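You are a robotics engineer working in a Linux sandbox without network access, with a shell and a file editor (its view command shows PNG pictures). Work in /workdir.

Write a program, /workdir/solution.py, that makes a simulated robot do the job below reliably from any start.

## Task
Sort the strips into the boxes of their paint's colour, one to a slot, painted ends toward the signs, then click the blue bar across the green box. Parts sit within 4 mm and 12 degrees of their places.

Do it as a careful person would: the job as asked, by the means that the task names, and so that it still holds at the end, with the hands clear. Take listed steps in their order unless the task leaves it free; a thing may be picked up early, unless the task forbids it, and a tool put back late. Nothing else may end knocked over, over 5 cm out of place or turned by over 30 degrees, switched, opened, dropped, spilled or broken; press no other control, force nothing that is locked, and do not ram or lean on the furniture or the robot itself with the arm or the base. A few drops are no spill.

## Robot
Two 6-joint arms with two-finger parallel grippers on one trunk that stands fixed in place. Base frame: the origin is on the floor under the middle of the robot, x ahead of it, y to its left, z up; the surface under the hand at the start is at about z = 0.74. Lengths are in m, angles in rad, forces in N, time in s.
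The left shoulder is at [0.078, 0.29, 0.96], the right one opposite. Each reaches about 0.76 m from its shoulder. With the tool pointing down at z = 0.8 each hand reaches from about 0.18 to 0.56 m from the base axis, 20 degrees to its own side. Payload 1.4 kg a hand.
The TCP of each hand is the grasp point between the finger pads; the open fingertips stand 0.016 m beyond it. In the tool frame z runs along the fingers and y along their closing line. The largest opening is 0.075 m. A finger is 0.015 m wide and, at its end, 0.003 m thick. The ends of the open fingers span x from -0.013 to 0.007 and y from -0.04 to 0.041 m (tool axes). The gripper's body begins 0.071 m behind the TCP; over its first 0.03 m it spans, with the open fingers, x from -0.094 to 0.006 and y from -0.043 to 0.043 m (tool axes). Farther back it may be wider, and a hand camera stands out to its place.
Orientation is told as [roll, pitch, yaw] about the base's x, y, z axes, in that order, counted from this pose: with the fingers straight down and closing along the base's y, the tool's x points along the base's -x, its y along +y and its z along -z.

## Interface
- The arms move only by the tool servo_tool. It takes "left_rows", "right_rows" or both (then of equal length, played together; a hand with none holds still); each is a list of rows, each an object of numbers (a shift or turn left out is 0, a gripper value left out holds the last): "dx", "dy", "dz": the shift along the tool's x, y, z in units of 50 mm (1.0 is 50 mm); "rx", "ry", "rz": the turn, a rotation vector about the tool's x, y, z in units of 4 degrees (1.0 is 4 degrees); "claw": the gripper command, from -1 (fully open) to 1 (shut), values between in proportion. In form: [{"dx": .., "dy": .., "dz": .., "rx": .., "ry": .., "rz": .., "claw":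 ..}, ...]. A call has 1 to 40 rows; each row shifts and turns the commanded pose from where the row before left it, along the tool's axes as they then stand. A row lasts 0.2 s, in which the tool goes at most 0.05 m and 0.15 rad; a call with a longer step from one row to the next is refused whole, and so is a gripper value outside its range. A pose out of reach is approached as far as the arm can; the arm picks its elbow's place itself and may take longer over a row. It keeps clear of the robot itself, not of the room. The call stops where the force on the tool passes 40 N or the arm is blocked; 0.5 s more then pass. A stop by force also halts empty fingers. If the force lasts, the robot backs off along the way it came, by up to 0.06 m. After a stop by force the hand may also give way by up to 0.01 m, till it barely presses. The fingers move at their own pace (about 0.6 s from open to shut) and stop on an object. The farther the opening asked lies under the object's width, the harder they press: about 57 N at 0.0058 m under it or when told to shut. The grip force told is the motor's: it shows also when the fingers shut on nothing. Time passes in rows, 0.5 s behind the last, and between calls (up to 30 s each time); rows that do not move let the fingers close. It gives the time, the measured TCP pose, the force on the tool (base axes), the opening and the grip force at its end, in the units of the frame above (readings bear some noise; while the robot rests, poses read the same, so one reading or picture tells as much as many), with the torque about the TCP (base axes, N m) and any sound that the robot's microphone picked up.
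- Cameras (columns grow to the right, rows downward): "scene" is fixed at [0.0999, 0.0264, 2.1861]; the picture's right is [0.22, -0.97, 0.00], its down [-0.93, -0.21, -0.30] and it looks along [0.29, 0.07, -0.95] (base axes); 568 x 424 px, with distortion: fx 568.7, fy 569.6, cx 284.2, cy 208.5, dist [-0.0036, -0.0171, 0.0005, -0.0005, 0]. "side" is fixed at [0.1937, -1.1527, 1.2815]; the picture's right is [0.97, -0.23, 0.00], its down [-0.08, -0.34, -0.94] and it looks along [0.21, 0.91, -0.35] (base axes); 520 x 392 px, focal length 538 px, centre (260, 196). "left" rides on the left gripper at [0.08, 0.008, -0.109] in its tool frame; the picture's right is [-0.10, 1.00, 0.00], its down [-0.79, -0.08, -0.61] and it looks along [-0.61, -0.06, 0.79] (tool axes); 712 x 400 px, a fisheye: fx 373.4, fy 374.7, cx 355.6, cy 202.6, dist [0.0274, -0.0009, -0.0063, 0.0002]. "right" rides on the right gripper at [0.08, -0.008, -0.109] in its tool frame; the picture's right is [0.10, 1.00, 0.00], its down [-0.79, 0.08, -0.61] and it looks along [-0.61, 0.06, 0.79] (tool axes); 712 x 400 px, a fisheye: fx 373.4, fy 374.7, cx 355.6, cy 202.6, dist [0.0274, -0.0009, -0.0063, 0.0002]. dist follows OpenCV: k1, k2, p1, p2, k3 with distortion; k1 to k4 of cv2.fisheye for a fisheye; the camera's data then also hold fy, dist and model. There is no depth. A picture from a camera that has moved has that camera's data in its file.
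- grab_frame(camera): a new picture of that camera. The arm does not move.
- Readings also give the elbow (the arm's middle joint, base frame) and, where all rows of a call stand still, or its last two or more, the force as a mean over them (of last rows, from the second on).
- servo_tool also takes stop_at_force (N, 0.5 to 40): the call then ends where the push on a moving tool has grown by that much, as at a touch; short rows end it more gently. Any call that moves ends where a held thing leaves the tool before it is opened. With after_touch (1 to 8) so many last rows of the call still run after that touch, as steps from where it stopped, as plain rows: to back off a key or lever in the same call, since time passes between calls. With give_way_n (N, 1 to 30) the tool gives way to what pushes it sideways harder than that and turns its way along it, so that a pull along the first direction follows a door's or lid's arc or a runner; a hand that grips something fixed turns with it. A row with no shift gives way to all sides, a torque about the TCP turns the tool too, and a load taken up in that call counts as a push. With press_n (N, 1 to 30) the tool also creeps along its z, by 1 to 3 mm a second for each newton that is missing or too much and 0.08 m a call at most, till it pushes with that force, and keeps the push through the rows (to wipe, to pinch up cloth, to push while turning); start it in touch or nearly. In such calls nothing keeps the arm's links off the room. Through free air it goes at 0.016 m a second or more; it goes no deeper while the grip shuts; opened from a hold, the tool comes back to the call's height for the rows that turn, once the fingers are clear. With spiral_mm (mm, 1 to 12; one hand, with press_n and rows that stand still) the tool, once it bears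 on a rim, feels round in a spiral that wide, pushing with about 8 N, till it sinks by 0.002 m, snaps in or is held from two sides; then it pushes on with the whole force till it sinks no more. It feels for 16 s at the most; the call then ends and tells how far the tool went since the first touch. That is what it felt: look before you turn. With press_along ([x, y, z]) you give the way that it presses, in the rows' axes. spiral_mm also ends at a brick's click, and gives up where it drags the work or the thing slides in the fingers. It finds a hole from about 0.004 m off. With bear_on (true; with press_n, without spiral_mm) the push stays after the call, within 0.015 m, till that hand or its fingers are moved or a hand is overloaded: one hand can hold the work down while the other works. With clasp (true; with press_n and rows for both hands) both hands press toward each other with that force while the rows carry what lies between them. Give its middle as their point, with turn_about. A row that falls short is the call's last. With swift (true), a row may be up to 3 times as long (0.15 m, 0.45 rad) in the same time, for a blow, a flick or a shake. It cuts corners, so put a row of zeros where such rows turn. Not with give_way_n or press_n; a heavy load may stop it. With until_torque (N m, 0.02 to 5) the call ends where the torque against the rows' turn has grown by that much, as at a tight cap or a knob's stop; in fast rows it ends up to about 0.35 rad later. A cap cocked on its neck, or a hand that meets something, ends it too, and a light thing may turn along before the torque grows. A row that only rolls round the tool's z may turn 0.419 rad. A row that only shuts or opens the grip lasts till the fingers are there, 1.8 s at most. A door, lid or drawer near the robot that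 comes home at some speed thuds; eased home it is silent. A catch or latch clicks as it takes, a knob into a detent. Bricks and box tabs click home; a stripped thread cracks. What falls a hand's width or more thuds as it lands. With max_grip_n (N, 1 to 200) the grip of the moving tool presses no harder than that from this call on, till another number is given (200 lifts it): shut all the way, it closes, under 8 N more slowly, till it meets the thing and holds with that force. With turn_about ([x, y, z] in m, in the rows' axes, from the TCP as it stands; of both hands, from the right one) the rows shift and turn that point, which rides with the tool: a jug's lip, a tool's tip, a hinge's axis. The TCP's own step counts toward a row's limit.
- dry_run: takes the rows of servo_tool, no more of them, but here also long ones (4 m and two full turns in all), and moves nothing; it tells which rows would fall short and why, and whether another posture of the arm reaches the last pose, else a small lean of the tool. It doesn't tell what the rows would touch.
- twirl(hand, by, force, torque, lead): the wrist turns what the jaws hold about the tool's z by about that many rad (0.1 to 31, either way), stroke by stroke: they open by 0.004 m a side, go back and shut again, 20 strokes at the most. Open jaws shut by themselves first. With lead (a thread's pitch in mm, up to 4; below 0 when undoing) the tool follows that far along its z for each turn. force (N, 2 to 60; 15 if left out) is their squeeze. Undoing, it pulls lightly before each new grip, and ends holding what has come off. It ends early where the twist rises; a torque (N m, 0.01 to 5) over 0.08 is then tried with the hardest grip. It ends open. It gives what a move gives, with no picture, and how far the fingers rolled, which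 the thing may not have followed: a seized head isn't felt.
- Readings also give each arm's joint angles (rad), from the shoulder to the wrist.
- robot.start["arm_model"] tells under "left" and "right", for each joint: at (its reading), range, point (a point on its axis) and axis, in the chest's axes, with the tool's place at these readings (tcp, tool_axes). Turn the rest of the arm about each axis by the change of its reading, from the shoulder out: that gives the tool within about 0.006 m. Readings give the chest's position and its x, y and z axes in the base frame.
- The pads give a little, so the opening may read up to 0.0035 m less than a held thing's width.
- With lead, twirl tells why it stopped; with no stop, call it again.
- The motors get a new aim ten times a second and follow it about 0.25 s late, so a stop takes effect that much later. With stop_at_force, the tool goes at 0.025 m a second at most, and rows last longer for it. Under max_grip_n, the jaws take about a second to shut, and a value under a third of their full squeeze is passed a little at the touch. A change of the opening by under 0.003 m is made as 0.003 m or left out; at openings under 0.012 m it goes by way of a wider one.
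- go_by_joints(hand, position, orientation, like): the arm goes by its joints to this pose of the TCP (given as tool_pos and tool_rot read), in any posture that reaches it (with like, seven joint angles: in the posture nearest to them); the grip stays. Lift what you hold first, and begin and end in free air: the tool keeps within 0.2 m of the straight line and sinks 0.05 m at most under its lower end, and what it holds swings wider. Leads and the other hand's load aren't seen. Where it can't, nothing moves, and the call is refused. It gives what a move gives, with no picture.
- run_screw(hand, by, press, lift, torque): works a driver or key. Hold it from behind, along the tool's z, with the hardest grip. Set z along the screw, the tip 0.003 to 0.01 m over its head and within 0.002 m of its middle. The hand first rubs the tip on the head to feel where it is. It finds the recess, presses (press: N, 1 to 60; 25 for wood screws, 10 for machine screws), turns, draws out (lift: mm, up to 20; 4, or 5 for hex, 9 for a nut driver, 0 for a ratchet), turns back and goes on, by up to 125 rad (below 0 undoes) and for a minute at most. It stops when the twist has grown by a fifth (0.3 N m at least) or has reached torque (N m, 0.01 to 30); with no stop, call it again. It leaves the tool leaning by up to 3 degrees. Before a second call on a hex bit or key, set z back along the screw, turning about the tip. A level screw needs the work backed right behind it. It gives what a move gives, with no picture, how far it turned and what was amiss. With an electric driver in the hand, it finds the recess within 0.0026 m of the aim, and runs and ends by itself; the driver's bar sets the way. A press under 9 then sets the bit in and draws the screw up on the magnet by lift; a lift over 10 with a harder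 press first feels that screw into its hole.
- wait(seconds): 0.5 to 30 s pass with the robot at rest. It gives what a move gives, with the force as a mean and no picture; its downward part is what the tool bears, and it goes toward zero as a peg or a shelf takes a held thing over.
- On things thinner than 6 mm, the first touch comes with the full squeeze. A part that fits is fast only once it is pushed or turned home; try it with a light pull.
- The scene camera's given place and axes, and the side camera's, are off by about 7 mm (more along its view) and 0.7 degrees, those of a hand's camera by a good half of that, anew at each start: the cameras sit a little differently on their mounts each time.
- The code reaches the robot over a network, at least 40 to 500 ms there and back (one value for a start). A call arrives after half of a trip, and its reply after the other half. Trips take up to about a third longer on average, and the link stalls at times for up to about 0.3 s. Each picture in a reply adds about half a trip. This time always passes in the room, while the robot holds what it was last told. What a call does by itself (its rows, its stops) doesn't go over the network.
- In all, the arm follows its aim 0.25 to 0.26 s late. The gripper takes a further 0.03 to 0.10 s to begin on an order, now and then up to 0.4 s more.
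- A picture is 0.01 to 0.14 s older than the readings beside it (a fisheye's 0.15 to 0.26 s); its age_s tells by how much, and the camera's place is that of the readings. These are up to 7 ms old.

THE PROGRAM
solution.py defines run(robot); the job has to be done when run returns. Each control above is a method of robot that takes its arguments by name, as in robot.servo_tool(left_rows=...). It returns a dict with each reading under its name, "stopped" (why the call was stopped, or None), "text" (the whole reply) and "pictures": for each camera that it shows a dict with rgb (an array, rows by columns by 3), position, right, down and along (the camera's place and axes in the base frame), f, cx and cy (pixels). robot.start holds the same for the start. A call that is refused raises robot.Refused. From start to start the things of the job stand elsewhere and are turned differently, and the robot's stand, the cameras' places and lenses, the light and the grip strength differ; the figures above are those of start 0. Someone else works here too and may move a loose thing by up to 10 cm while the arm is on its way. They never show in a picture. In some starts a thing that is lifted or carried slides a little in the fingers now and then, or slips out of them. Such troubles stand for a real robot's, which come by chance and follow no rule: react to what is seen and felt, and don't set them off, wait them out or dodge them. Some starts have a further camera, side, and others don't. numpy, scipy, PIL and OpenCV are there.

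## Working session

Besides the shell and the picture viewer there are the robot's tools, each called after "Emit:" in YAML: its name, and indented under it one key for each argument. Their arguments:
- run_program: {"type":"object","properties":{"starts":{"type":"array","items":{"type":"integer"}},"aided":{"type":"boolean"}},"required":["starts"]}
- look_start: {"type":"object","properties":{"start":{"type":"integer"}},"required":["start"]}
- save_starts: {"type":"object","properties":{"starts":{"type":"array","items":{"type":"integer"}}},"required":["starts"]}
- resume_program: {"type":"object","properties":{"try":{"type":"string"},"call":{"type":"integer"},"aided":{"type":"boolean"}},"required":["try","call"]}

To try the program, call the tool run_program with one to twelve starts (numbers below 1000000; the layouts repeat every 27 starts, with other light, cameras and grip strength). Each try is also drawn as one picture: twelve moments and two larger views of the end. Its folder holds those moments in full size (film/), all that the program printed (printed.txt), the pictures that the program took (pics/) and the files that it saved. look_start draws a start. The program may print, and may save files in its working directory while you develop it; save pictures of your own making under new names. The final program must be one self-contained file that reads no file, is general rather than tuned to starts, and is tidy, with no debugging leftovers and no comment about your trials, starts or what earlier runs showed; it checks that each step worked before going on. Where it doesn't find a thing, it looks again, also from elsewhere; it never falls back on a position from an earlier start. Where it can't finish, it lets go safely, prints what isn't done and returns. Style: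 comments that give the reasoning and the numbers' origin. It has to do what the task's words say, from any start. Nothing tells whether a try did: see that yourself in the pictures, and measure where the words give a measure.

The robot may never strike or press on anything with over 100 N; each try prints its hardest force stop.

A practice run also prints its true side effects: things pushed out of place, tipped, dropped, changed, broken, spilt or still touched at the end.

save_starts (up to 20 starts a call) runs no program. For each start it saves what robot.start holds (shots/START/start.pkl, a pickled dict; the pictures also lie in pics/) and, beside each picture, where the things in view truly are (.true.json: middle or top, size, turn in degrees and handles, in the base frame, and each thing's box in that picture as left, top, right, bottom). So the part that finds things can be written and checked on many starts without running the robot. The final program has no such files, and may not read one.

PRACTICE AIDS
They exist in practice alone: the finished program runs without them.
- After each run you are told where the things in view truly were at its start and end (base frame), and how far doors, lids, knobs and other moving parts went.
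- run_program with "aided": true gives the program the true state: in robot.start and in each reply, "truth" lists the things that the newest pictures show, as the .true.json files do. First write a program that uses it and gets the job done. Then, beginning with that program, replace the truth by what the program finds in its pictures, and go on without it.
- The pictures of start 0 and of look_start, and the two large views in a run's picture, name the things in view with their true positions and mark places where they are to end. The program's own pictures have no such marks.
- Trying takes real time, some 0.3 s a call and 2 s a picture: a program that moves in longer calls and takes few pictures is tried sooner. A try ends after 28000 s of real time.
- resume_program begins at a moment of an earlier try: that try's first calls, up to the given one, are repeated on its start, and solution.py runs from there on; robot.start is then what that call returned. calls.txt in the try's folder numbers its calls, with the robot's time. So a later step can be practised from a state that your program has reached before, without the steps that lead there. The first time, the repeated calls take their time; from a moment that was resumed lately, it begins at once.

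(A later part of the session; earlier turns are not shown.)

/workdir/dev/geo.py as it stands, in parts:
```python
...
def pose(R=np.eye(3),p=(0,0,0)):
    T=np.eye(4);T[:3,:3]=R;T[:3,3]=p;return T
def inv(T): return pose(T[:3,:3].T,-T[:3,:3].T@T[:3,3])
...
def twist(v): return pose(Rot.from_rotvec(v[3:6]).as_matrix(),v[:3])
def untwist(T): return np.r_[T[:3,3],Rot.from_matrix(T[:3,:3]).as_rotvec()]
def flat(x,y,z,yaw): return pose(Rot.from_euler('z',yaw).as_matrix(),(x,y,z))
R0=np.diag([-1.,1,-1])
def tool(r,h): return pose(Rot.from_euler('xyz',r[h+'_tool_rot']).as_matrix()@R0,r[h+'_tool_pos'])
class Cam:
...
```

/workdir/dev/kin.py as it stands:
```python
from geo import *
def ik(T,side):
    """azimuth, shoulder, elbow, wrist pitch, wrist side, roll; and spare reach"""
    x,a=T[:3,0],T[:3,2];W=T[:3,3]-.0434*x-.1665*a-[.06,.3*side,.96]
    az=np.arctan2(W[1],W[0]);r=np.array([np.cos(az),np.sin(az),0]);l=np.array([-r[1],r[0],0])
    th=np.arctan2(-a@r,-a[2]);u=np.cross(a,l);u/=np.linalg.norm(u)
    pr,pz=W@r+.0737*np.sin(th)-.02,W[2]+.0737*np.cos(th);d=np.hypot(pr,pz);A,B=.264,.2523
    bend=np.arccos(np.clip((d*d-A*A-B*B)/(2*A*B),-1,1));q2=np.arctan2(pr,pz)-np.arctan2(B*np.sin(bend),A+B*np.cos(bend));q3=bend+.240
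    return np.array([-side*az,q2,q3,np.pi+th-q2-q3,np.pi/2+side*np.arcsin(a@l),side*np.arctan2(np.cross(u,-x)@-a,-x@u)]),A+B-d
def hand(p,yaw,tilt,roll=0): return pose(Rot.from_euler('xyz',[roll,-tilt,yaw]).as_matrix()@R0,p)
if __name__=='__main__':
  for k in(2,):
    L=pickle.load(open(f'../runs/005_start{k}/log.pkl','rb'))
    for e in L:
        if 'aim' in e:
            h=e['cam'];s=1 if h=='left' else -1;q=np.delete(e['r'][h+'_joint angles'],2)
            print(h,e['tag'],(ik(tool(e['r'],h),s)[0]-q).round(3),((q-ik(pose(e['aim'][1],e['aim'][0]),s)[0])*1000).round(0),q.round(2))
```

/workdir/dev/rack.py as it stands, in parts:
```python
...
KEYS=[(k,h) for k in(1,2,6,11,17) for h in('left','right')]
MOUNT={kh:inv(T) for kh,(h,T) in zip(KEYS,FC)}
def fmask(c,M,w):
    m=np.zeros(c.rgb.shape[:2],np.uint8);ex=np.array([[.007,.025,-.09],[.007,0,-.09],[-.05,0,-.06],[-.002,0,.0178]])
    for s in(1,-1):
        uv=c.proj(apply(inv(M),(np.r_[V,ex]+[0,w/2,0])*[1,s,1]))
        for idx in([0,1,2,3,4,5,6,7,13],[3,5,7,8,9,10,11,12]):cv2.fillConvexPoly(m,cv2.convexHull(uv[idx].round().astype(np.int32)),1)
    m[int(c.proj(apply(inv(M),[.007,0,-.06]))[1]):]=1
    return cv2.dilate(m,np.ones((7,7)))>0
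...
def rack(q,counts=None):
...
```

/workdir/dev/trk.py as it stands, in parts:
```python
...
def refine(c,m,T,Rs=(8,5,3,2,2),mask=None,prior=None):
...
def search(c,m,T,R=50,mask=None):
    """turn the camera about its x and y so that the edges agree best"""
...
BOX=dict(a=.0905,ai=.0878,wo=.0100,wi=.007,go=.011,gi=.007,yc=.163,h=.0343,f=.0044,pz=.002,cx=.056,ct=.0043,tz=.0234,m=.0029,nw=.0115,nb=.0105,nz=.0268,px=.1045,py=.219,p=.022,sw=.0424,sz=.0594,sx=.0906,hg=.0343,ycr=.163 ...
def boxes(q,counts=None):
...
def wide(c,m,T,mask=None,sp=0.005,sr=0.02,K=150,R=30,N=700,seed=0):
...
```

View /workdir/v/a.png

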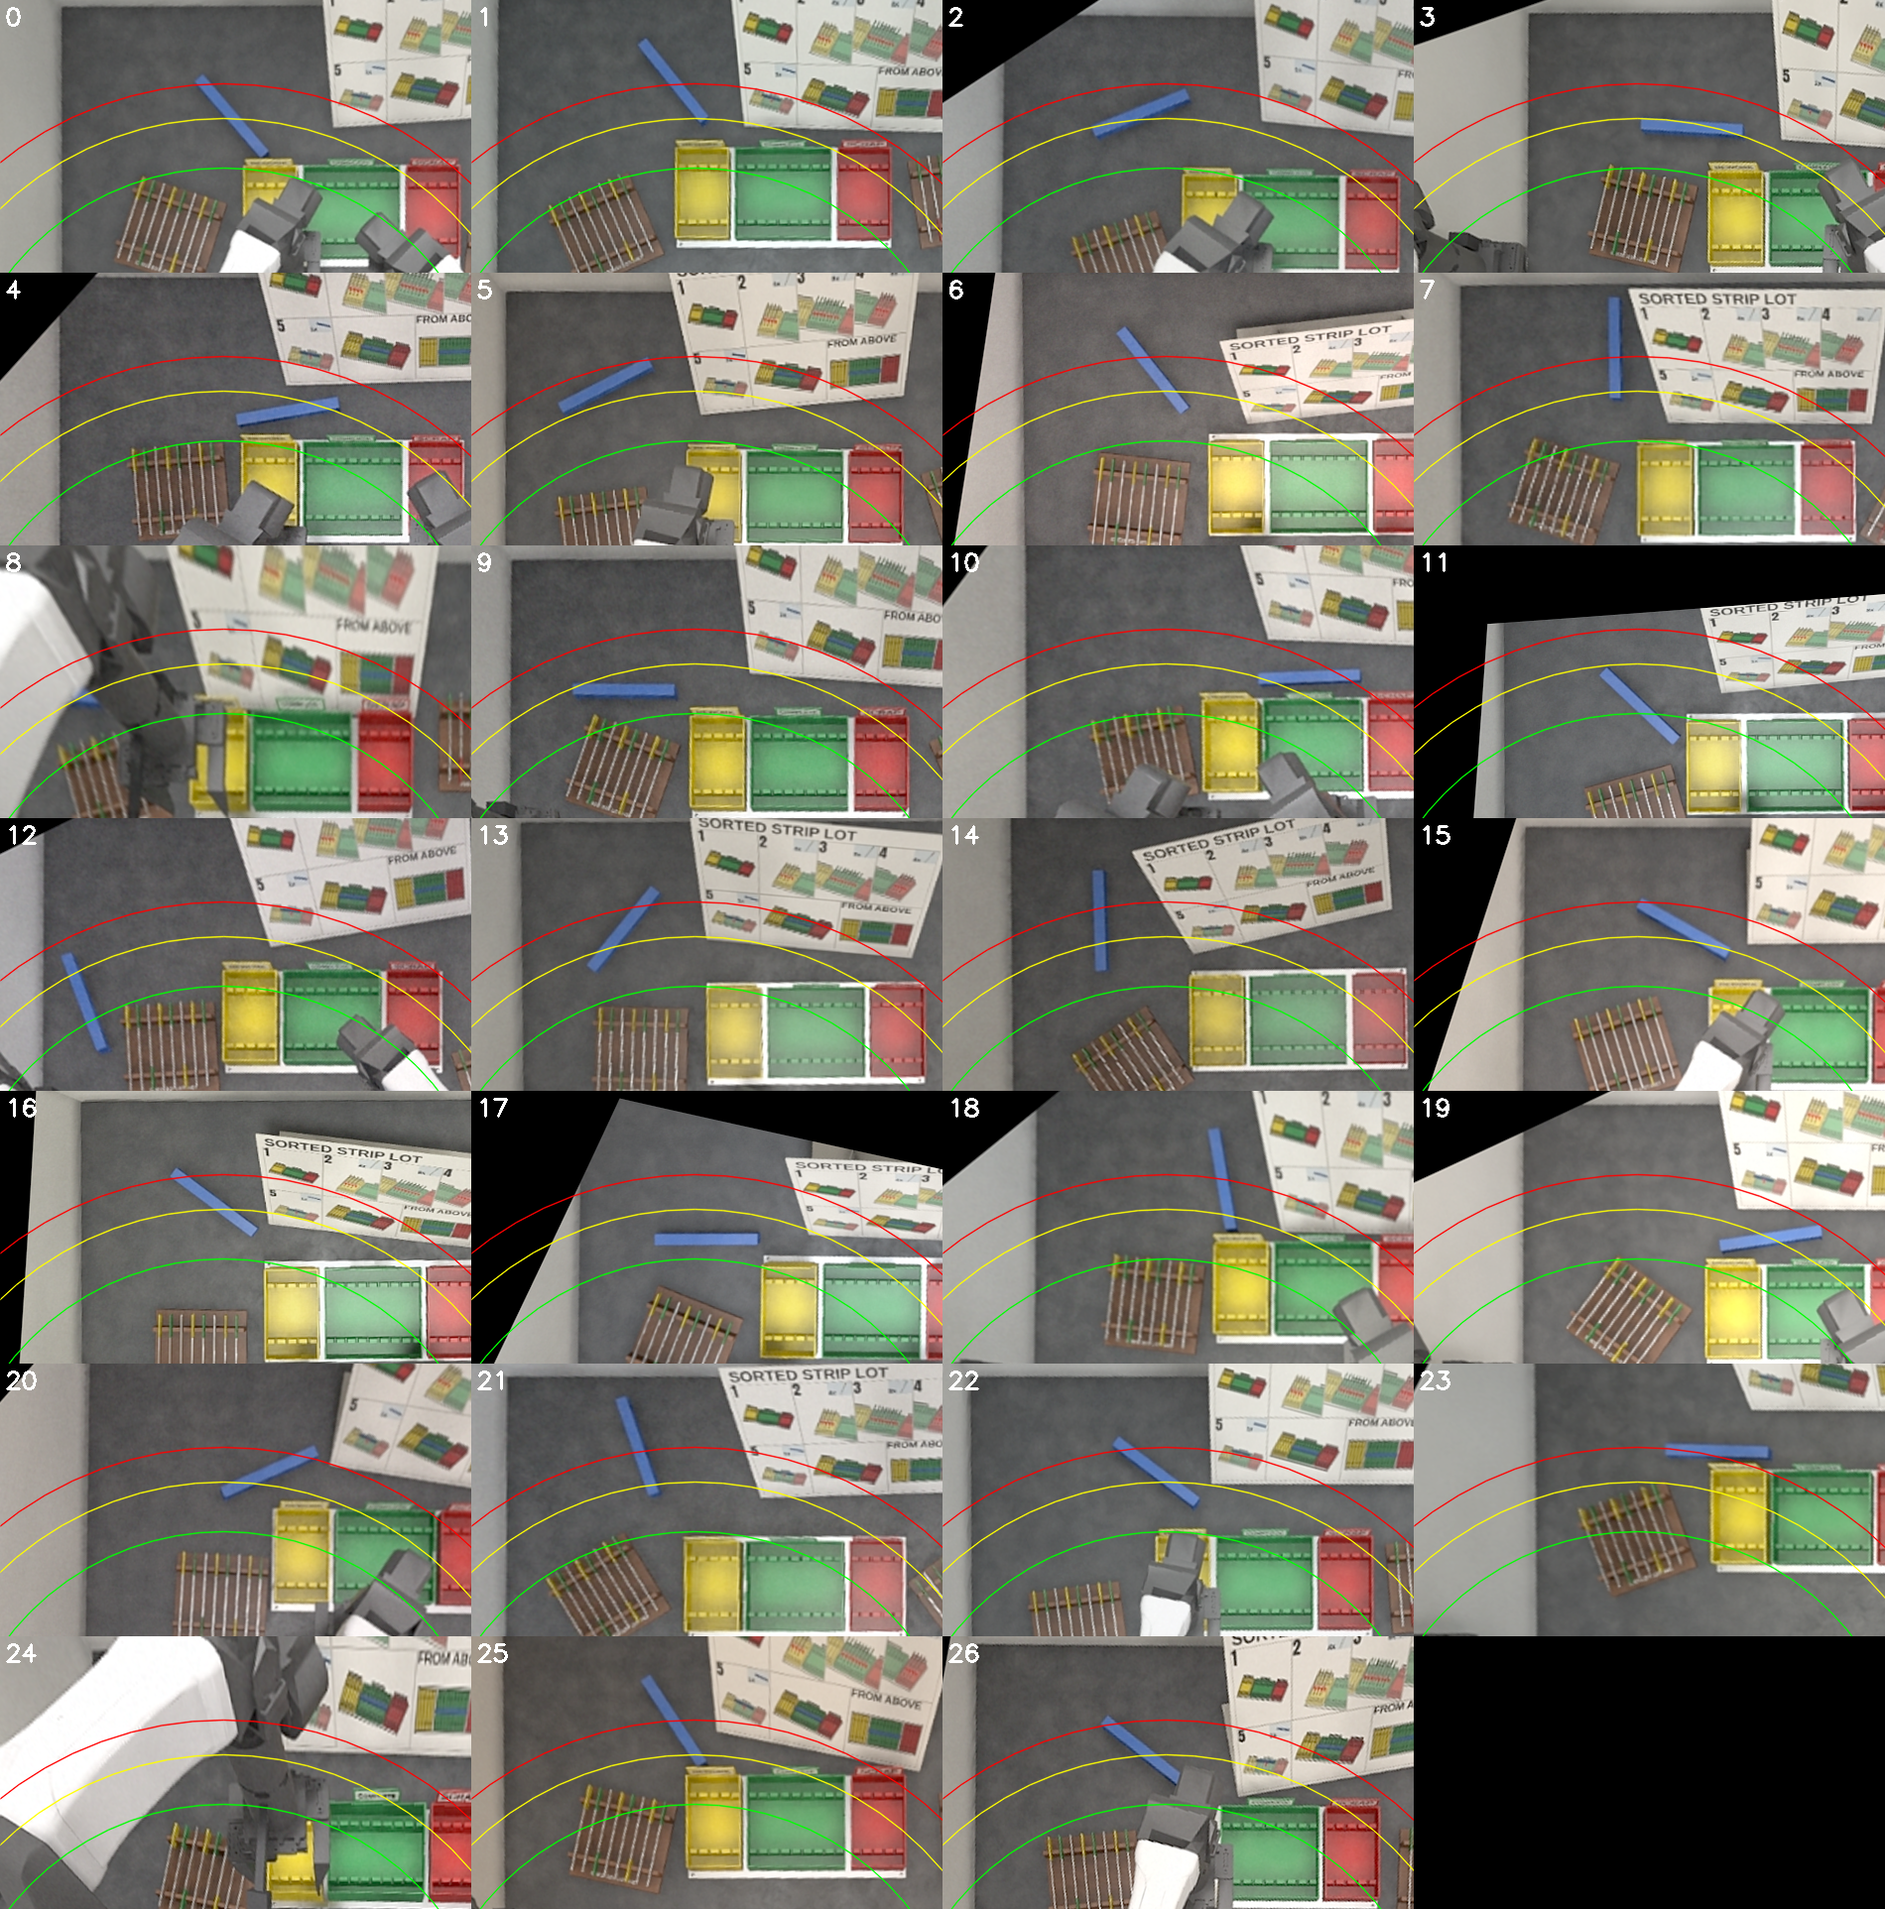

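```bash
cd /workdir/dev; cat >> kin.py <<'E'
def rz(a): return Rot.from_rotvec([0,0,a]).as_matrix()
def ry(a): return Rot.from_rotvec([0,a,0]).as_matrix()
def rx(a): return Rot.from_rotvec([a,0,0]).as_matrix()
def fk(q,side):
    Z=rz(-side*q[0]);a2=q[1]+q[2]-.240;th=q[1]+q[2]+q[3]-np.pi
    W=np.array([.02+.264*np.sin(q[1])+.2523*np.sin(a2)-.0737*np.sin(th),0,.264*np.cos(q[1])+.2523*np.cos(a2)-.0737*np.cos(th)])
    R=Z@ry(th)@rx(side*(q[4]-np.pi/2))@rz(side*q[5])@R0
    return pose(R,Z@W+[.06,.3*side,.96]+R@[.0434,0,.1665])
E
cat > obs.py <<'E'
from rack import *
from kin import *
RACK=pickle.load(open('rackviews.pkl','rb'))[0]
BOX.update(a=.0904,ai=.088,wo=.0102,go=.0102,h=.035,hg=.035,ct=.00405,tz=.024,m=.00315,nz=.0273,px=.104,py=.2208,sw=.04225,sz=.06,sx=.0905)
mb=boxes(BOX);mr=rack(RACK);OBS={}
for k,h in KEYS:
    L=pickle.load(open(f'../runs/005_start{k}/log.pkl','rb'));bx=L[2]['bx'];o=OBS[k,h]=[]
    for e in L:
        if e.get('cam')==h and e['tag']!='bar':
            if e['tag']=='rack':
                tr=[t for t in L[1]['truth'] if (t['centre'][1]>.1)==(h=='left')];C=np.mean([t['centre'] for t in tr],0);O=flat(C[0],C[1],.74,np.arctan2(*(np.array(tr[0]['centre'])-tr[-1]['centre'])[[1,0]])-np.pi/2);m=mr
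            else:O=flat(bx[1],bx[2],.74,0);m=mb
            c=Cam(e['pic']);M=MOUNT[k,h];mask=fmask(c,M,e['r'][h+'_opening'])
            T=inv(tool(e['r'],h)@M)@O;best=None
            for T1 in search(c,m,T,50,mask)[:3]:
                r=refine(c,m,wide(c,m,T1,mask),mask=mask)
                if best is None or r[1]>best[1]:best=r
            print(round(best[1],2),end=' ')
            if best[1]>.55:o.append((e['tag'],O,M@best[0],np.delete(e['r'][h+'_joint angles'],2),tool(e['r'],h),e['aim']))
    print()
pickle.dump(OBS,open('obs.pkl','wb'))
E
python obs.py; cat > obs2.py <<'E'
from kin import *
from scipy.optimize import least_squares
OBS=pickle.load(open('obs.pkl','rb'))
def load(q,s):
    def U(q):
        T=fk(q,s);return 1.0*(T[2,3]-.11*T[2,2]-.035*T[2,0])+.5*(T[2,3]-.24*T[2,2]-.043*T[2,0])+1.2*(.264*np.cos(q[1])+.12*np.cos(q[1]+q[2]-.24))+1.2*.15*np.cos(q[1])
    return -9.8*np.array([(U(q+1e-4*e)-U(q))/1e-4 for e in np.eye(6)])
for flex in(0,1):
 for k in(1,2,6,11,17):
    def res(x,pr=False):
        out=[]
        for j,(h,s) in enumerate((('left',1),('right',-1))):
            th=x[3+12*j:15+12*j]
            for n,(tag,O,HO,q,Tr,aim) in enumerate(OBS[k,h]):
                if tag!='rack':O=flat(O[0,3]+x[0],O[1,3]+x[1],.74,x[2])
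                T=fk(q+th[:6]+flex*th[6:]*LD[j][n],s)@inv(fk(q,s))@Tr
                d=untwist(inv(O@inv(HO))@T);out+=list(d/[.001,.001,.001,.004,.004,.004])
                if pr:print(h,tag,(d*1000).round(1))
            out+=list(th[:6]/.05)+list(th[6:]/.02)
        return np.array(out)
    LD=[[load(o[3],s) for o in OBS[k,h]] for h,s in(('left',1),('right',-1))]
    r=least_squares(res,np.zeros(27));print(k,flex,np.sqrt(np.mean(r.fun**2)).round(2),(r.x[:3]*1000).round(0),(r.x[3:].reshape(4,6)*1000).round(0).tolist())
    if flex and k==2:res(r.x,True);print(LD[0][1])
E
python obs2.py
```

```text
0.93 0.88 0.88 0.89 0.89 0.88 0.87 0.87 0.88 0.86 0.95 0.98 0.97 0.93 
0.9 0.9 0.9 0.9 0.9 0.9 0.89 0.89 0.89 0.85 0.91 0.91 0.92 0.96 
0.92 0.9 0.91 0.91 0.91 0.9 0.9 0.9 0.89 0.82 0.95 0.97 0.98 0.94 
0.92 0.9 0.9 0.91 0.91 0.9 0.88 0.87 0.88 0.83 0.98 0.97 0.98 0.95 
0.92 0.89 0.89 0.9 0.89 0.89 0.89 0.89 0.9 0.82 0.94 0.96 0.95 0.94 
0.92 0.9 0.89 0.9 0.9 0.9 0.88 0.87 0.9 0.87 0.98 0.98 0.97 0.96 
0.93 0.89 0.89 0.89 0.89 0.89 0.88 0.88 0.88 0.85 0.97 0.97 0.97 0.93 
0.93 0.88 0.89 0.88 0.88 0.88 0.88 0.88 0.88 0.85 0.97 0.99 0.96 0.96 
0.91 0.92 0.92 0.93 0.92 0.93 0.91 0.91 0.92 0.88 0.96 0.95 0.97 0.95 
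0.93 0.92 0.92 0.92 0.92 0.92 0.91 0.91 0.91 0.86 0.97 0.98 0.94 0.95 
1 0 1.45 [ 1. 15.  3.] [[-5.0, 26.0, -28.0, 21.0, -14.0, 24.0], [-0.0, -0.0, 0.0, -0.0, -0.0, -0.0], [29.0, -18.0, 37.0, -52.0, 73.0, 55.0], [0.0, 0.0, 0.0, 0.0, 0.0, 0.0]]
2 0 1.7 [ 8. -8.  1.] [[26.0, 8.0, 1.0, -11.0, 59.0, -50.0], [0.0, -0.0, 0.0, -0.0, -0.0, 0.0], [12.0, -21.0, 48.0, -63.0, 6.0, -52.0], [0.0, 0.0, 0.0, 0.0, 0.0, 0.0]]
6 0 1.58 [ 9. -2.  1.] [[8.0, 39.0, -41.0, 48.0, 19.0, -61.0], [0.0, -0.0, -0.0, -0.0, -0.0, -0.0], [9.0, 18.0, -11.0, 18.0, 35.0, 10.0], [0.0, 0.0, 0.0, 0.0, 0.0, 0.0]]
11 0 1.27 [ 6.  7. -2.] [[-23.0, 10.0, 3.0, -15.0, -50.0, -36.0], [0.0, -0.0, -0.0, -0.0, 0.0, -0.0], [-29.0, 25.0, -23.0, 19.0, -52.0, -27.0], [0.0, 0.0, 0.0, 0.0, 0.0, 0.0]]
17 0 1.57 [23. -3. -3.] [[-5.0, 8.0, 6.0, -8.0, -9.0, -27.0], [-0.0, 0.0, -0.0, 0.0, -0.0, -0.0], [-2.0, 33.0, -36.0, 39.0, 2.0, -6.0], [0.0, 0.0, 0.0, 0.0, 0.0, 0.0]]
1 1 1.12 [ 0. 15.  1.] [[-4.0, 7.0, -25.0, 16.0, -14.0, 24.0], [-0.0, 2.0, -0.0, 24.0, -2.0, 0.0], [29.0, -66.0, -21.0, -56.0, 73.0, 57.0], [0.0, 4.0, 14.0, -7.0, 9.0, -0.0]]
2 1 1.28 [  7. -10.  -1.] [[30.0, -19.0, 73.0, -14.0, 59.0, -48.0], [0.0, 3.0, -15.0, 32.0, 5.0, 0.0], [11.0, -72.0, 26.0, -70.0, 6.0, -52.0], [0.0, 4.0, 7.0, 1.0, -1.0, 0.0]]
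left box [ 0.3 -0.2 -2.8  7.3 -2.9 -3.7]
left finger [ 1.2 -0.1 -0.2  4.   2.9 -0.2]
left finger [ 1.4  0.2 -0.3  4.5  2.2 -1.3]
left finger [ 1.4  0.2 -0.6  5.3  1.8 -0.1]
left finger [ 1.5  0.1 -0.7  5.   3.4 -2.1]
left finger [ 1.5 -0.4 -0.6  4.   2.5 -0.2]
left finger [-0.4 -0.1 -1.4  0.8 -1.   3.3]
left finger [-0.3 -0.5 -1.4  0.8 -0.5  3.2]
left box [ 1.6 -0.2  1.5  2.4  1.7  0.4]
left box [ 0.3 -0.6 -1.8  3.5 -2.4  2.6]
left rack [-3.1  1.7  1.2 -6.8 -6.5 -0.9]
left rack [-0.7  1.4  2.9 -9.4  4.   1.1]
left rack [ 0.4  2.   3.5 -7.4  4.  -1.7]
left rack [-3.  -0.4  3.1 -3.5 -8.8 -2.6]
right box [-0.8 -3.3 -0.9  2.3  1.8  2.3]
right finger [-1.9  0.2  0.7  3.3  6.9 -0.6]
right finger [-1.7  0.3  0.5  2.4  8.6 -1.8]
right finger [-1.7  0.4  0.3  2.4  8.6 -2.6]
right finger [-2.   0.4  0.8  2.5  7.2 -2.5]
right finger [-1.9  0.4  0.6  4.3  6.6 -1.6]
right finger [ 0.5  0.9 -2.6 -1.3 -0.6 -1.5]
right finger [ 0.4  0.9 -2.4 -0.8 -0.3 -1.2]
right box [-3.2  1.3 -0.6  3.9 10.5  0.5]
right box [ 1.2 -0.6 -2.5 -2.8  0.2  2.6]
right rack [ 0.8  2.3  2.7  8.9 -6.5  0. ]
right rack [ 0.6  0.3  1.8  6.9 -5.7  2.4]
right rack [-1.   4.2  2.4  5.1 -0.4 -2.7]
right rack [ 1.3  2.4  1.2 -0.  -8.9 -0.3]
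[-0.     11.335   5.138   0.1984  0.0166  0.0002]
6 1 1.44 [ 7. -2.  1.] [[9.0, 22.0, -86.0, 41.0, 19.0, -59.0], [0.0, 1.0, 10.0, 21.0, 32.0, 0.0], [10.0, -6.0, -89.0, 13.0, 35.0, 11.0], [-0.0, 2.0, 17.0, 4.0, 10.0, 0.0]]
11 1 0.93 [ 4.  8. -1.] [[-22.0, -23.0, -4.0, -21.0, -49.0, -35.0], [-0.0, 2.0, 4.0, 10.0, 1.0, 0.0], [-26.0, 4.0, -31.0, 14.0, -51.0, -25.0], [0.0, 2.0, 3.0, 18.0, 8.0, 0.0]]
17 1 1.33 [22. -1. -0.] [[-5.0, -23.0, -34.0, -16.0, -9.0, -24.0], [-0.0, 2.0, 11.0, 12.0, 30.0, 0.0], [0.0, 37.0, -68.0, 36.0, 2.0, -5.0], [0.0, -1.0, 7.0, 10.0, 14.0, -0.0]]
```

```bash
cd /workdir/dev; cat > obs3.py <<'E'
exec(open('obs2.py').read().split('for flex')[0])
KS=(1,2,6,11,17);HS=(('left',1),('right',-1))
LD={(k,h):[load(o[3],s) for o in OBS[k,h]] for k in KS for h,s in HS}
SG={(k,h):[np.clip((ik(pose(o[5][1],o[5][0]),s)[0]-ik(o[4],s)[0])/.003,-1,1) for o in OBS[k,h]] for k in KS for h,s in HS}
def res(X,pr=False):
    out=[];g=X[:16];D=[]
    for a,k in enumerate(KS):
        x=X[16+15*a:31+15*a]
        for j,(h,s) in enumerate(HS):
            th=x[3+6*j:9+6*j]
            for n,(tag,O,HO,q,Tr,aim) in enumerate(OBS[k,h]):
                if n in(2,3,4,5,7):continue
                if tag!='rack':O=flat(O[0,3]+x[0],O[1,3]+x[1],.74+g[0],x[2])
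                T=fk(q+th+np.r_[0,g[1:4],0,0]*LD[k,h][n]+g[10:16]*SG[k,h][n],s)@inv(fk(q,s))@Tr@twist(g[4:10]*[1,s,1,s,1,s])
                d=untwist(inv(O@inv(HO))@T);out+=list(d/[.001,.001,.001,.004,.004,.004]);D.append(d)
            out+=list(th/.04)
    if pr:print(np.std(D,0)*1000)
    return np.r_[out,g/.02]
r=least_squares(res,np.zeros(16+75),max_nfev=6);print((r.x[:16]*1000).round(1));res(r.x,True);print((r.x[16:].reshape(5,15)*1000).round(0))
E
time python obs3.py
```

```text
[ 5.8  1.1  0.8 17.8 -0.5  0.5  1.6  0.5 -4.6 10.4 -0.8 -0.7  0.1 -0.  -3.6 -0.4]
[1.5697 1.5575 0.8676 4.3921 3.0088 2.5813]
[[ -0.  15.   4.  -3.   3. -37.  36. -14.  37.  28. -44.  30. -37.  72.  65.]
 [  6.  -9.   2.  31. -17.  -5.   6.  57. -35.  10. -47.  41. -47.   4. -44.]
 [  8.  -2.   1.  11.  18. -53.  64.  17. -48.  11.  -1. -27.  36.  33.  23.]
 [  4.   8.  -2. -22. -17.  -1.   1. -52. -24. -27.   1. -30.  35. -54. -14.]
 [ 22.  -2.  -2.  -5. -18.  -1.   9. -11. -15.   1.  14. -50.  58.   0.   9.]]
real	0m5.679s
user	0m6.272s
sys	0m0.028s
```

```bash
cd /workdir; cat > dev/p_fric.py <<'E'
def run(robot):
    log=[]
    for h,s in(('left',1),('right',-1)):
        cmd=[tool(robot.start,h)]
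        def play(Ts,tag=''):
            rows=[]
            for T in Ts:
                d=untwist(inv(cmd[0])@T);cmd[0]=T
                rows.append(dict(zip(('dx','dy','dz','rx','ry','rz'),map(float,np.r_[d[:3]/.05,np.degrees(d[3:])/4]))))
            r=robot.servo_tool(**{h+'_rows':rows})
            log.append((h,tag,len(rows),r['time'],ik(cmd[0],s)[0],ik(tool(r,h),s)[0],r[h+'_force']))
        def to(q,n,tag='',hold=0):
            q0=ik(cmd[0],s)[0];play([fk(q0+(q-q0)*(i+1)/n,s) for i in range(n)]+[fk(q,s)]*hold,tag)
        q=ik(hand([.48,.2*s,.88],0,.35),s)[0]
        to(q,20,'go');to(q,1,'hold');to(q,1,'hold');to(q,10,'hold')
        sg=np.array([1,1,-1,1,1,1.]) if s==1 else np.ones(6)
        for a in(5,10,15,20,22,24,30,25,20,15,10,5,0,-5,-7,-9,20,-10,40):
            to(q+sg*a/1000,1,'s%d'%a)
            if a in(30,-9,20,-10,40):to(q+sg*a/1000,1,'hold')
        amp=np.array([3,7,7,11,11,11])/1000
        for k in(1,-1):
            to(q+k*sg*.04,2,'far')
            play([fk(q+sg*amp*f*k,s) for f in(0,-2,-2,1.5,1.5,-1,-1,.5,0)],'dither');to(q,1,'hold')
        to(ik(hand([.25,.46*s,.98],0,0),s)[0],20,'park')
    pickle.dump(log,open('log.pkl','wb'))
E
(cat dev/geo.py; sed '/^from geo/d; /^if __name__/,/^def rz/{/^def rz/!d}' dev/kin.py; cat dev/p_fric.py) > solution.py; python -c "import solution"
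```

```text
(no output)
```

Emit:
run_program:
  starts: [0,1]

```text
start 0: the program ran to its end; ended at 85 s after 74 calls; force stops 0; side effects: none; picture: runs/006_start0/film.png
truly, at the start (base frame, m): yellow-tipped strip middle [0.5, 0.486, 0.766], turned -108.0 degrees; green-tipped strip middle [0.493, 0.465, 0.766], turned -108.0 degrees; green-tipped strip middle [0.487, 0.444, 0.766], turned 72.0 degrees; yellow-tipped strip middle [0.48, 0.423, 0.766], turned -108.0 degrees; green-tipped strip middle [0.473, 0.402, 0.766], turned -108.0 degrees; yellow-tipped strip middle [0.466, 0.381, 0.766], turned 72.0 degrees; yellow-tipped strip middle [0.46, 0.36, 0.766], turned -108.0 degrees; green-tipped strip middle [0.453, 0.339, 0.766], turned -108.0 degrees; green-tipped strip middle [0.389, -0.206, 0.766], turned -96.0 degrees; red-tipped strip middle [0.386, -0.228, 0.766], turned 84.0 degrees; green-tipped strip middle [0.384, -0.25, 0.766], turned -96.0 degrees; green-tipped strip middle [0.382, -0.271, 0.766], turned -96.0 degrees; red-tipped strip middle [0.38, -0.293, 0.766], turned -96.0 degrees; red-tipped strip middle [0.378, -0.315, 0.766], turned -96.0 degrees; green-tipped strip middle [0.376, -0.337, 0.766], turned 84.0 degrees; red-tipped strip middle [0.373, -0.359, 0.766], turned -96.0 degrees
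truly, at the end (base frame, m): yellow-tipped strip middle [0.5, 0.486, 0.766], turned -108.0 degrees; green-tipped strip middle [0.493, 0.465, 0.766], turned -108.0 degrees; green-tipped strip middle [0.487, 0.444, 0.766], turned 72.0 degrees; yellow-tipped strip middle [0.48, 0.423, 0.766], turned -108.0 degrees; green-tipped strip middle [0.473, 0.402, 0.766], turned -108.0 degrees; yellow-tipped strip middle [0.466, 0.381, 0.766], turned 72.0 degrees; yellow-tipped strip middle [0.46, 0.36, 0.766], turned -108.0 degrees; green-tipped strip middle [0.453, 0.339, 0.766], turned -108.0 degrees; green-tipped strip middle [0.389, -0.206, 0.766], turned -96.0 degrees; red-tipped strip middle [0.386, -0.228, 0.766], turned 84.0 degrees; green-tipped strip middle [0.384, -0.25, 0.766], turned -96.0 degrees; green-tipped strip middle [0.382, -0.271, 0.766], turned -96.0 degrees; red-tipped strip middle [0.38, -0.293, 0.766], turned -96.0 degrees; red-tipped strip middle [0.378, -0.315, 0.766], turned -96.0 degrees; green-tipped strip middle [0.376, -0.337, 0.766], turned 84.0 degrees; red-tipped strip middle [0.373, -0.359, 0.766], turned -96.0 degrees

start 1: the program ran to its end; ended at 109 s after 74 calls; force stops 0; side effects: none; picture: runs/006_start1/film.png
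truly, at the start (base frame, m): yellow-tipped strip middle [0.458, 0.58, 0.766], turned -66.0 degrees; green-tipped strip middle [0.467, 0.56, 0.766], turned -66.0 degrees; green-tipped strip middle [0.476, 0.539, 0.766], turned 114.0 degrees; yellow-tipped strip middle [0.485, 0.519, 0.766], turned -66.0 degrees; green-tipped strip middle [0.494, 0.499, 0.766], turned -66.0 degrees; yellow-tipped strip middle [0.503, 0.479, 0.766], turned 114.0 degrees; yellow-tipped strip middle [0.512, 0.459, 0.766], turned -66.0 degrees; green-tipped strip middle [0.521, 0.439, 0.766], turned -66.0 degrees; green-tipped strip middle [0.547, -0.145, 0.766], turned -81.0 degrees; red-tipped strip middle [0.55, -0.167, 0.766], turned 99.0 degrees; green-tipped strip middle [0.554, -0.188, 0.766], turned -81.0 degrees; green-tipped strip middle [0.557, -0.21, 0.766], turned -81.0 degrees; red-tipped strip middle [0.561, -0.232, 0.766], turned -81.0 degrees; red-tipped strip middle [0.565, -0.253, 0.766], turned -81.0 degrees; green-tipped strip middle [0.568, -0.275, 0.766], turned 99.0 degrees; red-tipped strip middle [0.572, -0.297, 0.766], turned -81.0 degrees
truly, at the end (base frame, m): yellow-tipped strip middle [0.458, 0.58, 0.766], turned -66.0 degrees; green-tipped strip middle [0.467, 0.56, 0.766], turned -66.0 degrees; green-tipped strip middle [0.476, 0.539, 0.766], turned 114.0 degrees; yellow-tipped strip middle [0.485, 0.519, 0.766], turned -66.0 degrees; green-tipped strip middle [0.494, 0.499, 0.766], turned -66.0 degrees; yellow-tipped strip middle [0.503, 0.479, 0.766], turned 114.0 degrees; yellow-tipped strip middle [0.512, 0.459, 0.766], turned -66.0 degrees; green-tipped strip middle [0.521, 0.439, 0.766], turned -66.0 degrees; green-tipped strip middle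 [0.547, -0.145, 0.766], turned -81.0 degrees; red-tipped strip middle [0.55, -0.167, 0.766], turned 99.0 degrees; green-tipped strip middle [0.554, -0.188, 0.766], turned -81.0 degrees; green-tipped strip middle [0.557, -0.21, 0.766], turned -81.0 degrees; red-tipped strip middle [0.561, -0.232, 0.766], turned -81.0 degrees; red-tipped strip middle [0.565, -0.253, 0.766], turned -81.0 degrees; green-tipped strip middle [0.568, -0.275, 0.766], turned 99.0 degrees; red-tipped strip middle [0.572, -0.297, 0.766], turned -81.0 degrees
```

```bash
cd /workdir; cat > /tmp/a.py <<'E'
import pickle,numpy as np
for k,h in((0,'left'),(1,'right')):
    L=[e for e in pickle.load(open(f'runs/006_start{k}/log.pkl','rb')) if e[0]==h];q0=L[0][4]
    for e in L[:-1]:print('%-7s %5.1f'%(e[1],e[3]),' '.join('%6.1f'%x for x in (e[5]-q0)*1000),' | ',' '.join('%6.1f'%x for x in (e[4]-e[5])*1000),e[6])
E
python /tmp/a.py
```

```text
go        4.6   -0.4   -7.6    3.8   13.0   -8.5   11.7  |     0.4    7.6   -3.8  -13.0    8.5  -11.7 [-0.5, 0.2, 0.9]
hold      5.4   -1.2   -6.8    5.4    3.0  -10.0    7.5  |     1.2    6.8   -5.4   -3.0   10.0   -7.5 [0.9, -0.9, 1.6]
hold      6.2   -1.1   -7.0    6.2    2.5  -10.0    7.6  |     1.1    7.0   -6.2   -2.5   10.0   -7.6 [0.0, 0.2, 0.8]
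hold      8.8   -1.3   -7.3    7.4    1.5  -10.0    7.4  |     1.3    7.3   -7.4   -1.5   10.0   -7.4 [-0.5, 0.2, 0.9]
s5        9.6    1.1   -6.8    9.2   -0.7   -9.9    7.8  |     3.9   11.8  -14.2    5.7   14.9   -2.8 [0.1, -1.1, 0.9]
s10      10.4    7.9    6.5   -6.3    3.1    0.7    9.6  |     2.1    3.5   -3.7    6.9    9.3    0.4 [-4.0, 1.4, -0.5]
s15      11.2   10.8    7.2   -5.6    3.0    2.0    8.7  |     4.2    7.8   -9.4   12.0   13.0    6.3 [-2.5, -0.4, 0.0]
s20      12.0   16.3   15.8  -16.9   11.9   10.6   11.6  |     3.7    4.2   -3.1    8.1    9.4    8.4 [-4.1, 1.9, -0.6]
hold     12.8   18.2   16.2  -17.7   14.8   11.7   13.6  |     1.8    3.8   -2.3    5.2    8.3    6.4 [-2.8, 1.7, -0.4]
s22      13.6   18.4   16.6  -18.4   15.0   11.8   13.7  |     3.6    5.4   -3.6    7.0   10.2    8.3 [-2.9, 0.9, 0.5]
s24      14.4   21.3   18.3  -18.7   14.9   12.5   16.5  |     2.7    5.7   -5.3    9.1   11.5    7.5 [-2.7, 1.7, 0.7]
s30      15.2   28.3   24.8  -25.9   21.9   21.2   20.0  |     1.7    5.2   -4.1    8.1    8.8   10.0 [-2.8, 1.6, -0.5]
hold     16.0   27.9   26.1  -27.8   24.5   20.6   19.8  |     2.1    3.9   -2.2    5.5    9.4   10.2 [-3.9, 1.9, -0.4]
s25      16.8   24.9   24.8  -23.7   25.1   21.8   20.1  |     0.1    0.2   -1.3   -0.1    3.2    4.9 [1.4, -0.4, 0.7]
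s20      17.6   22.4   24.4  -24.4   25.6   19.7   19.5  |    -2.4   -4.4    4.4   -5.6    0.3    0.5 [2.6, 0.1, -0.3]
hold     18.4   22.1   24.6  -25.0   26.0   19.6   19.2  |    -2.1   -4.6    5.0   -6.0    0.4    0.8 [1.5, -1.6, -0.1]
s15      19.2   16.6   16.8   -8.7   17.4   19.1   17.8  |    -1.6   -1.8   -6.3   -2.4   -4.1   -2.8 [2.3, -0.8, -0.8]
s10      20.0   13.3   17.5  -10.8   18.7   19.0   17.5  |    -3.3   -7.5    0.8   -8.7   -9.0   -7.5 [0.7, -0.3, -1.8]
s5       20.8    5.1   10.0   -4.7   14.4    8.7   13.0  |    -0.1   -5.0   -0.3   -9.4   -3.7   -8.0 [3.1, -1.6, 0.3]
s0       21.6    2.9    1.3    5.9    6.4    9.1    9.5  |    -2.9   -1.3   -5.9   -6.4   -9.1   -9.5 [3.5, -1.3, -0.2]
s-5      22.4   -5.0   -3.3    9.9    1.2   -1.5    7.2  |     0.0   -1.7   -4.9   -6.2   -3.5  -12.2 [2.5, -2.1, 0.5]
s-7      23.2   -6.2   -4.0   11.4   -1.7   -2.4    6.0  |    -0.8   -3.0   -4.4   -5.3   -4.6  -13.0 [0.7, -1.3, -0.7]
s-9      24.0   -6.6   -3.6    8.6    0.5   -2.5    5.6  |    -2.4   -5.4    0.4   -9.5   -6.5  -14.6 [-0.1, 0.2, -2.0]
hold     24.8   -6.6   -3.8    8.1    1.2   -2.5    5.6  |    -2.4   -5.2    0.9  -10.2   -6.5  -14.6 [0.4, 0.6, -1.8]
s20      25.7   19.7   10.3   -8.5    4.9   10.4   10.6  |     0.3    9.7  -11.5   15.1    9.6    9.4 [-3.9, 1.4, -0.6]
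hold     26.5   20.4   13.4  -13.5   11.9   14.2   13.6  |    -0.4    6.6   -6.5    8.1    5.8    6.4 [-3.2, 1.1, -0.5]
s-10     27.3   -8.8   -5.4   11.0    0.8    0.7    0.7  |    -1.2   -4.6   -1.0  -10.8  -10.7  -10.7 [3.7, -0.1, -0.8]
hold     28.1   -9.7  -11.5   19.1  -10.3   -6.8   -0.9  |    -0.3    1.5   -9.1    0.3   -3.2   -9.1 [3.0, -0.8, 0.1]
s40      28.9   39.3   33.5  -30.8   21.7   26.0   30.7  |     0.7    6.5   -9.2   18.3   14.0    9.3 [-3.7, 0.8, -0.3]
hold     29.7   40.6   33.4  -30.3   26.7   33.7   36.2  |    -0.6    6.6   -9.7   13.3    6.3    3.8 [-1.9, 1.2, -0.1]
far      30.7   40.6   33.5  -30.1   26.3   33.7   36.2  |    -0.6    6.5   -9.9   13.7    6.3    3.8 [-2.1, 1.1, 0.3]
dither   33.0   -2.1   -1.7    2.7   -4.3   -0.9    0.6  |     2.1    1.7   -2.7    4.3    0.9   -0.6 [0.0, 0.8, -0.3]
hold     33.9   -2.1   -2.6    5.0   -5.7   -1.0    0.6  |     2.1    2.6   -5.0    5.7    1.0   -0.6 [1.4, -0.9, 0.9]
far      34.9  -41.1  -37.9   42.5  -29.4  -31.0  -30.1  |     1.1   -2.1   -2.5  -10.6   -9.0   -9.9 [4.0, -2.4, 0.0]
dither   37.2   -2.6   -4.1    6.2   -4.1   -4.5   -2.6  |     2.6    4.1   -6.2    4.1    4.5    2.6 [-0.1, 0.5, 0.3]
hold     38.0   -2.6   -4.1    6.2   -4.1   -4.5   -2.6  |     2.6    4.1   -6.2    4.1    4.5    2.6 [0.2, -0.2, -0.9]
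go       59.2    0.8   -4.8    4.7   15.6   -8.7  -13.1  |    -0.8    4.8   -4.7  -15.6    8.7   13.1 [-2.8, -1.3, -0.2]
hold     60.4    1.5   -4.6    5.3    9.4   -5.3   -7.2  |    -1.5    4.6   -5.3   -9.4    5.3    7.2 [-3.0, -1.0, -0.2]
hold     61.5    1.7   -4.2    4.7    9.6   -5.2   -7.0  |    -1.7    4.2   -4.7   -9.6    5.2    7.0 [-2.3, -0.8, 0.5]
hold     64.4    1.5   -3.4    3.5   10.0   -5.2   -7.2  |    -1.5    3.4   -3.5  -10.0    5.2    7.2 [-1.6, 0.1, 0.9]
s5       65.5    4.8    0.1    5.2    9.7   -1.8   -5.6  |     0.2    4.9   -0.2   -4.7    6.8   10.6 [0.2, -0.7, 1.1]
s10      66.6    7.6    2.7   14.4    7.2   -2.0   -2.3  |     2.4    7.3   -4.4    2.8   12.0   12.3 [-1.5, -0.7, 0.9]
s15      67.6   14.4    6.0   21.7    9.7    1.3    5.2  |     0.6    9.0   -6.7    5.3   13.7    9.8 [-0.1, 0.0, 1.5]
s20      68.7   21.3   17.6   17.5   13.5    8.8    8.8  |    -1.3    2.4    2.5    6.5   11.2   11.2 [-2.8, -1.0, -0.1]
hold     69.8   21.6   17.9   16.8   15.3   10.6    9.3  |    -1.6    2.1    3.2    4.7    9.4   10.7 [-3.6, -0.8, -0.5]
s22      71.0   21.3   15.4   28.6   13.1    9.8    9.4  |     0.7    6.6   -6.6    8.9   12.2   12.6 [1.7, 0.9, 0.0]
s24      72.0   24.6   21.5   23.5   15.5   14.1   19.5  |    -0.6    2.5    0.5    8.5    9.9    4.5 [-2.9, -1.1, -0.5]
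s30      73.1   29.0   28.9   26.1   23.3   18.5   23.2  |     1.0    1.1    3.9    6.7   11.5    6.8 [-2.3, -0.9, -0.5]
hold     74.2   29.4   29.3   25.7   26.0   20.6   25.7  |     0.6    0.7    4.3    4.0    9.4    4.3 [-2.2, -0.7, 0.6]
s25      75.3   25.2   26.1   29.5   25.1   19.6   25.5  |    -0.2   -1.1   -4.5   -0.1    5.4   -0.5 [3.6, 1.1, -0.9]
s20      76.3   21.9   27.8   17.7   26.0   19.8   24.6  |    -1.9   -7.8    2.3   -6.0    0.2   -4.6 [-1.2, 0.4, -0.6]
hold     77.4   21.0   27.5   14.3   25.3   19.2   25.3  |    -1.0   -7.5    5.7   -5.3    0.8   -5.3 [-0.9, -0.6, -1.0]
s15      78.5   15.6   21.8   15.8   23.8   18.4   17.8  |    -0.6   -6.8   -0.8   -8.8   -3.4   -2.8 [0.7, 1.0, -1.8]
s10      79.6   13.2   18.1    7.4   25.3   17.7   12.8  |    -3.2   -8.1    2.6  -15.3   -7.7   -2.8 [0.9, 0.3, -0.9]
s5       80.7    5.3    8.9    2.5   15.9   10.4    9.1  |    -0.3   -3.9    2.5  -10.9   -5.4   -4.1 [2.6, 1.3, -0.4]
s0       81.8    4.0    4.5   -0.2   11.7   10.6    7.0  |    -4.0   -4.5    0.2  -11.7  -10.6   -7.0 [1.6, 1.2, -2.0]
s-5      82.9   -4.9   -1.4   -2.9    5.5    0.5    2.1  |    -0.1   -3.6   -2.1  -10.5   -5.5   -7.1 [0.5, 0.2, -1.3]
s-7      84.0   -6.2   -1.9  -10.9    6.3   -1.3    0.3  |    -0.8   -5.1    3.9  -13.3   -5.7   -7.3 [-0.8, 0.1, -1.7]
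s-9      85.1  -10.3   -2.2  -11.6    2.7   -3.8   -4.1  |     1.3   -6.8    2.6  -11.7   -5.2   -4.9 [1.3, 0.3, -1.0]
hold     86.2  -10.9   -3.2  -10.7    1.3   -5.7   -4.7  |     1.9   -5.8    1.7  -10.3   -3.3   -4.3 [1.2, 1.8, -0.2]
s20      87.4   17.3   11.7   25.5    6.2    4.7    4.7  |     2.7    8.3   -5.5   13.8   15.3   15.3 [-0.3, 0.5, 0.9]
hold     88.5   17.6   12.3   28.4    5.5    7.8    7.0  |     2.4    7.7   -8.4   14.5   12.2   13.0 [0.2, 0.0, 1.0]
s-10     89.8   -8.0   -6.1   -6.4   -1.2   -1.2    0.7  |    -2.0   -3.9   -3.6   -8.8   -8.8  -10.7 [0.5, 0.5, -1.6]
hold     90.9   -7.8   -6.2   -6.7   -1.2   -2.9   -3.8  |    -2.2   -3.8   -3.3   -8.8   -7.1   -6.2 [1.5, 0.3, -1.5]
s40      92.0   43.7   28.3   47.8   23.7   25.1   27.3  |    -3.7   11.7   -7.8   16.3   14.9   12.7 [-0.6, -0.6, 0.0]
hold     93.1   45.1   28.7   50.4   24.9   31.4   35.9  |    -5.1   11.3  -10.4   15.1    8.6    4.1 [0.4, 0.5, 0.8]
far      94.4   45.2   28.5   51.1   24.3   31.4   35.9  |    -5.2   11.5  -11.1   15.7    8.6    4.1 [0.7, 0.1, 1.7]
dither   97.1   -1.8   -1.8    2.0    2.1   -3.9   -3.4  |     1.8    1.8   -2.0   -2.1    3.9    3.4 [1.0, 0.6, 0.3]
hold     98.2   -1.7   -2.2    2.5    1.9   -3.9   -3.3  |     1.7    2.2   -2.5   -1.9    3.9    3.3 [0.6, 0.6, 0.7]
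far      99.5  -37.2  -35.8  -34.8  -30.0  -25.4  -28.4  |    -2.8   -4.2   -5.2  -10.0  -14.6  -11.6 [-0.1, 0.5, -0.6]
dither  102.4    0.3   -1.8    2.2    0.6   -0.1    0.4  |    -0.3    1.8   -2.2   -0.6    0.1   -0.4 [1.4, 0.6, 1.5]
hold    103.5   -0.7   -1.7    2.5    0.2   -0.5   -0.6  |     0.7    1.7   -2.5   -0.2    0.5    0.6 [-0.7, -0.4, 0.0]
```

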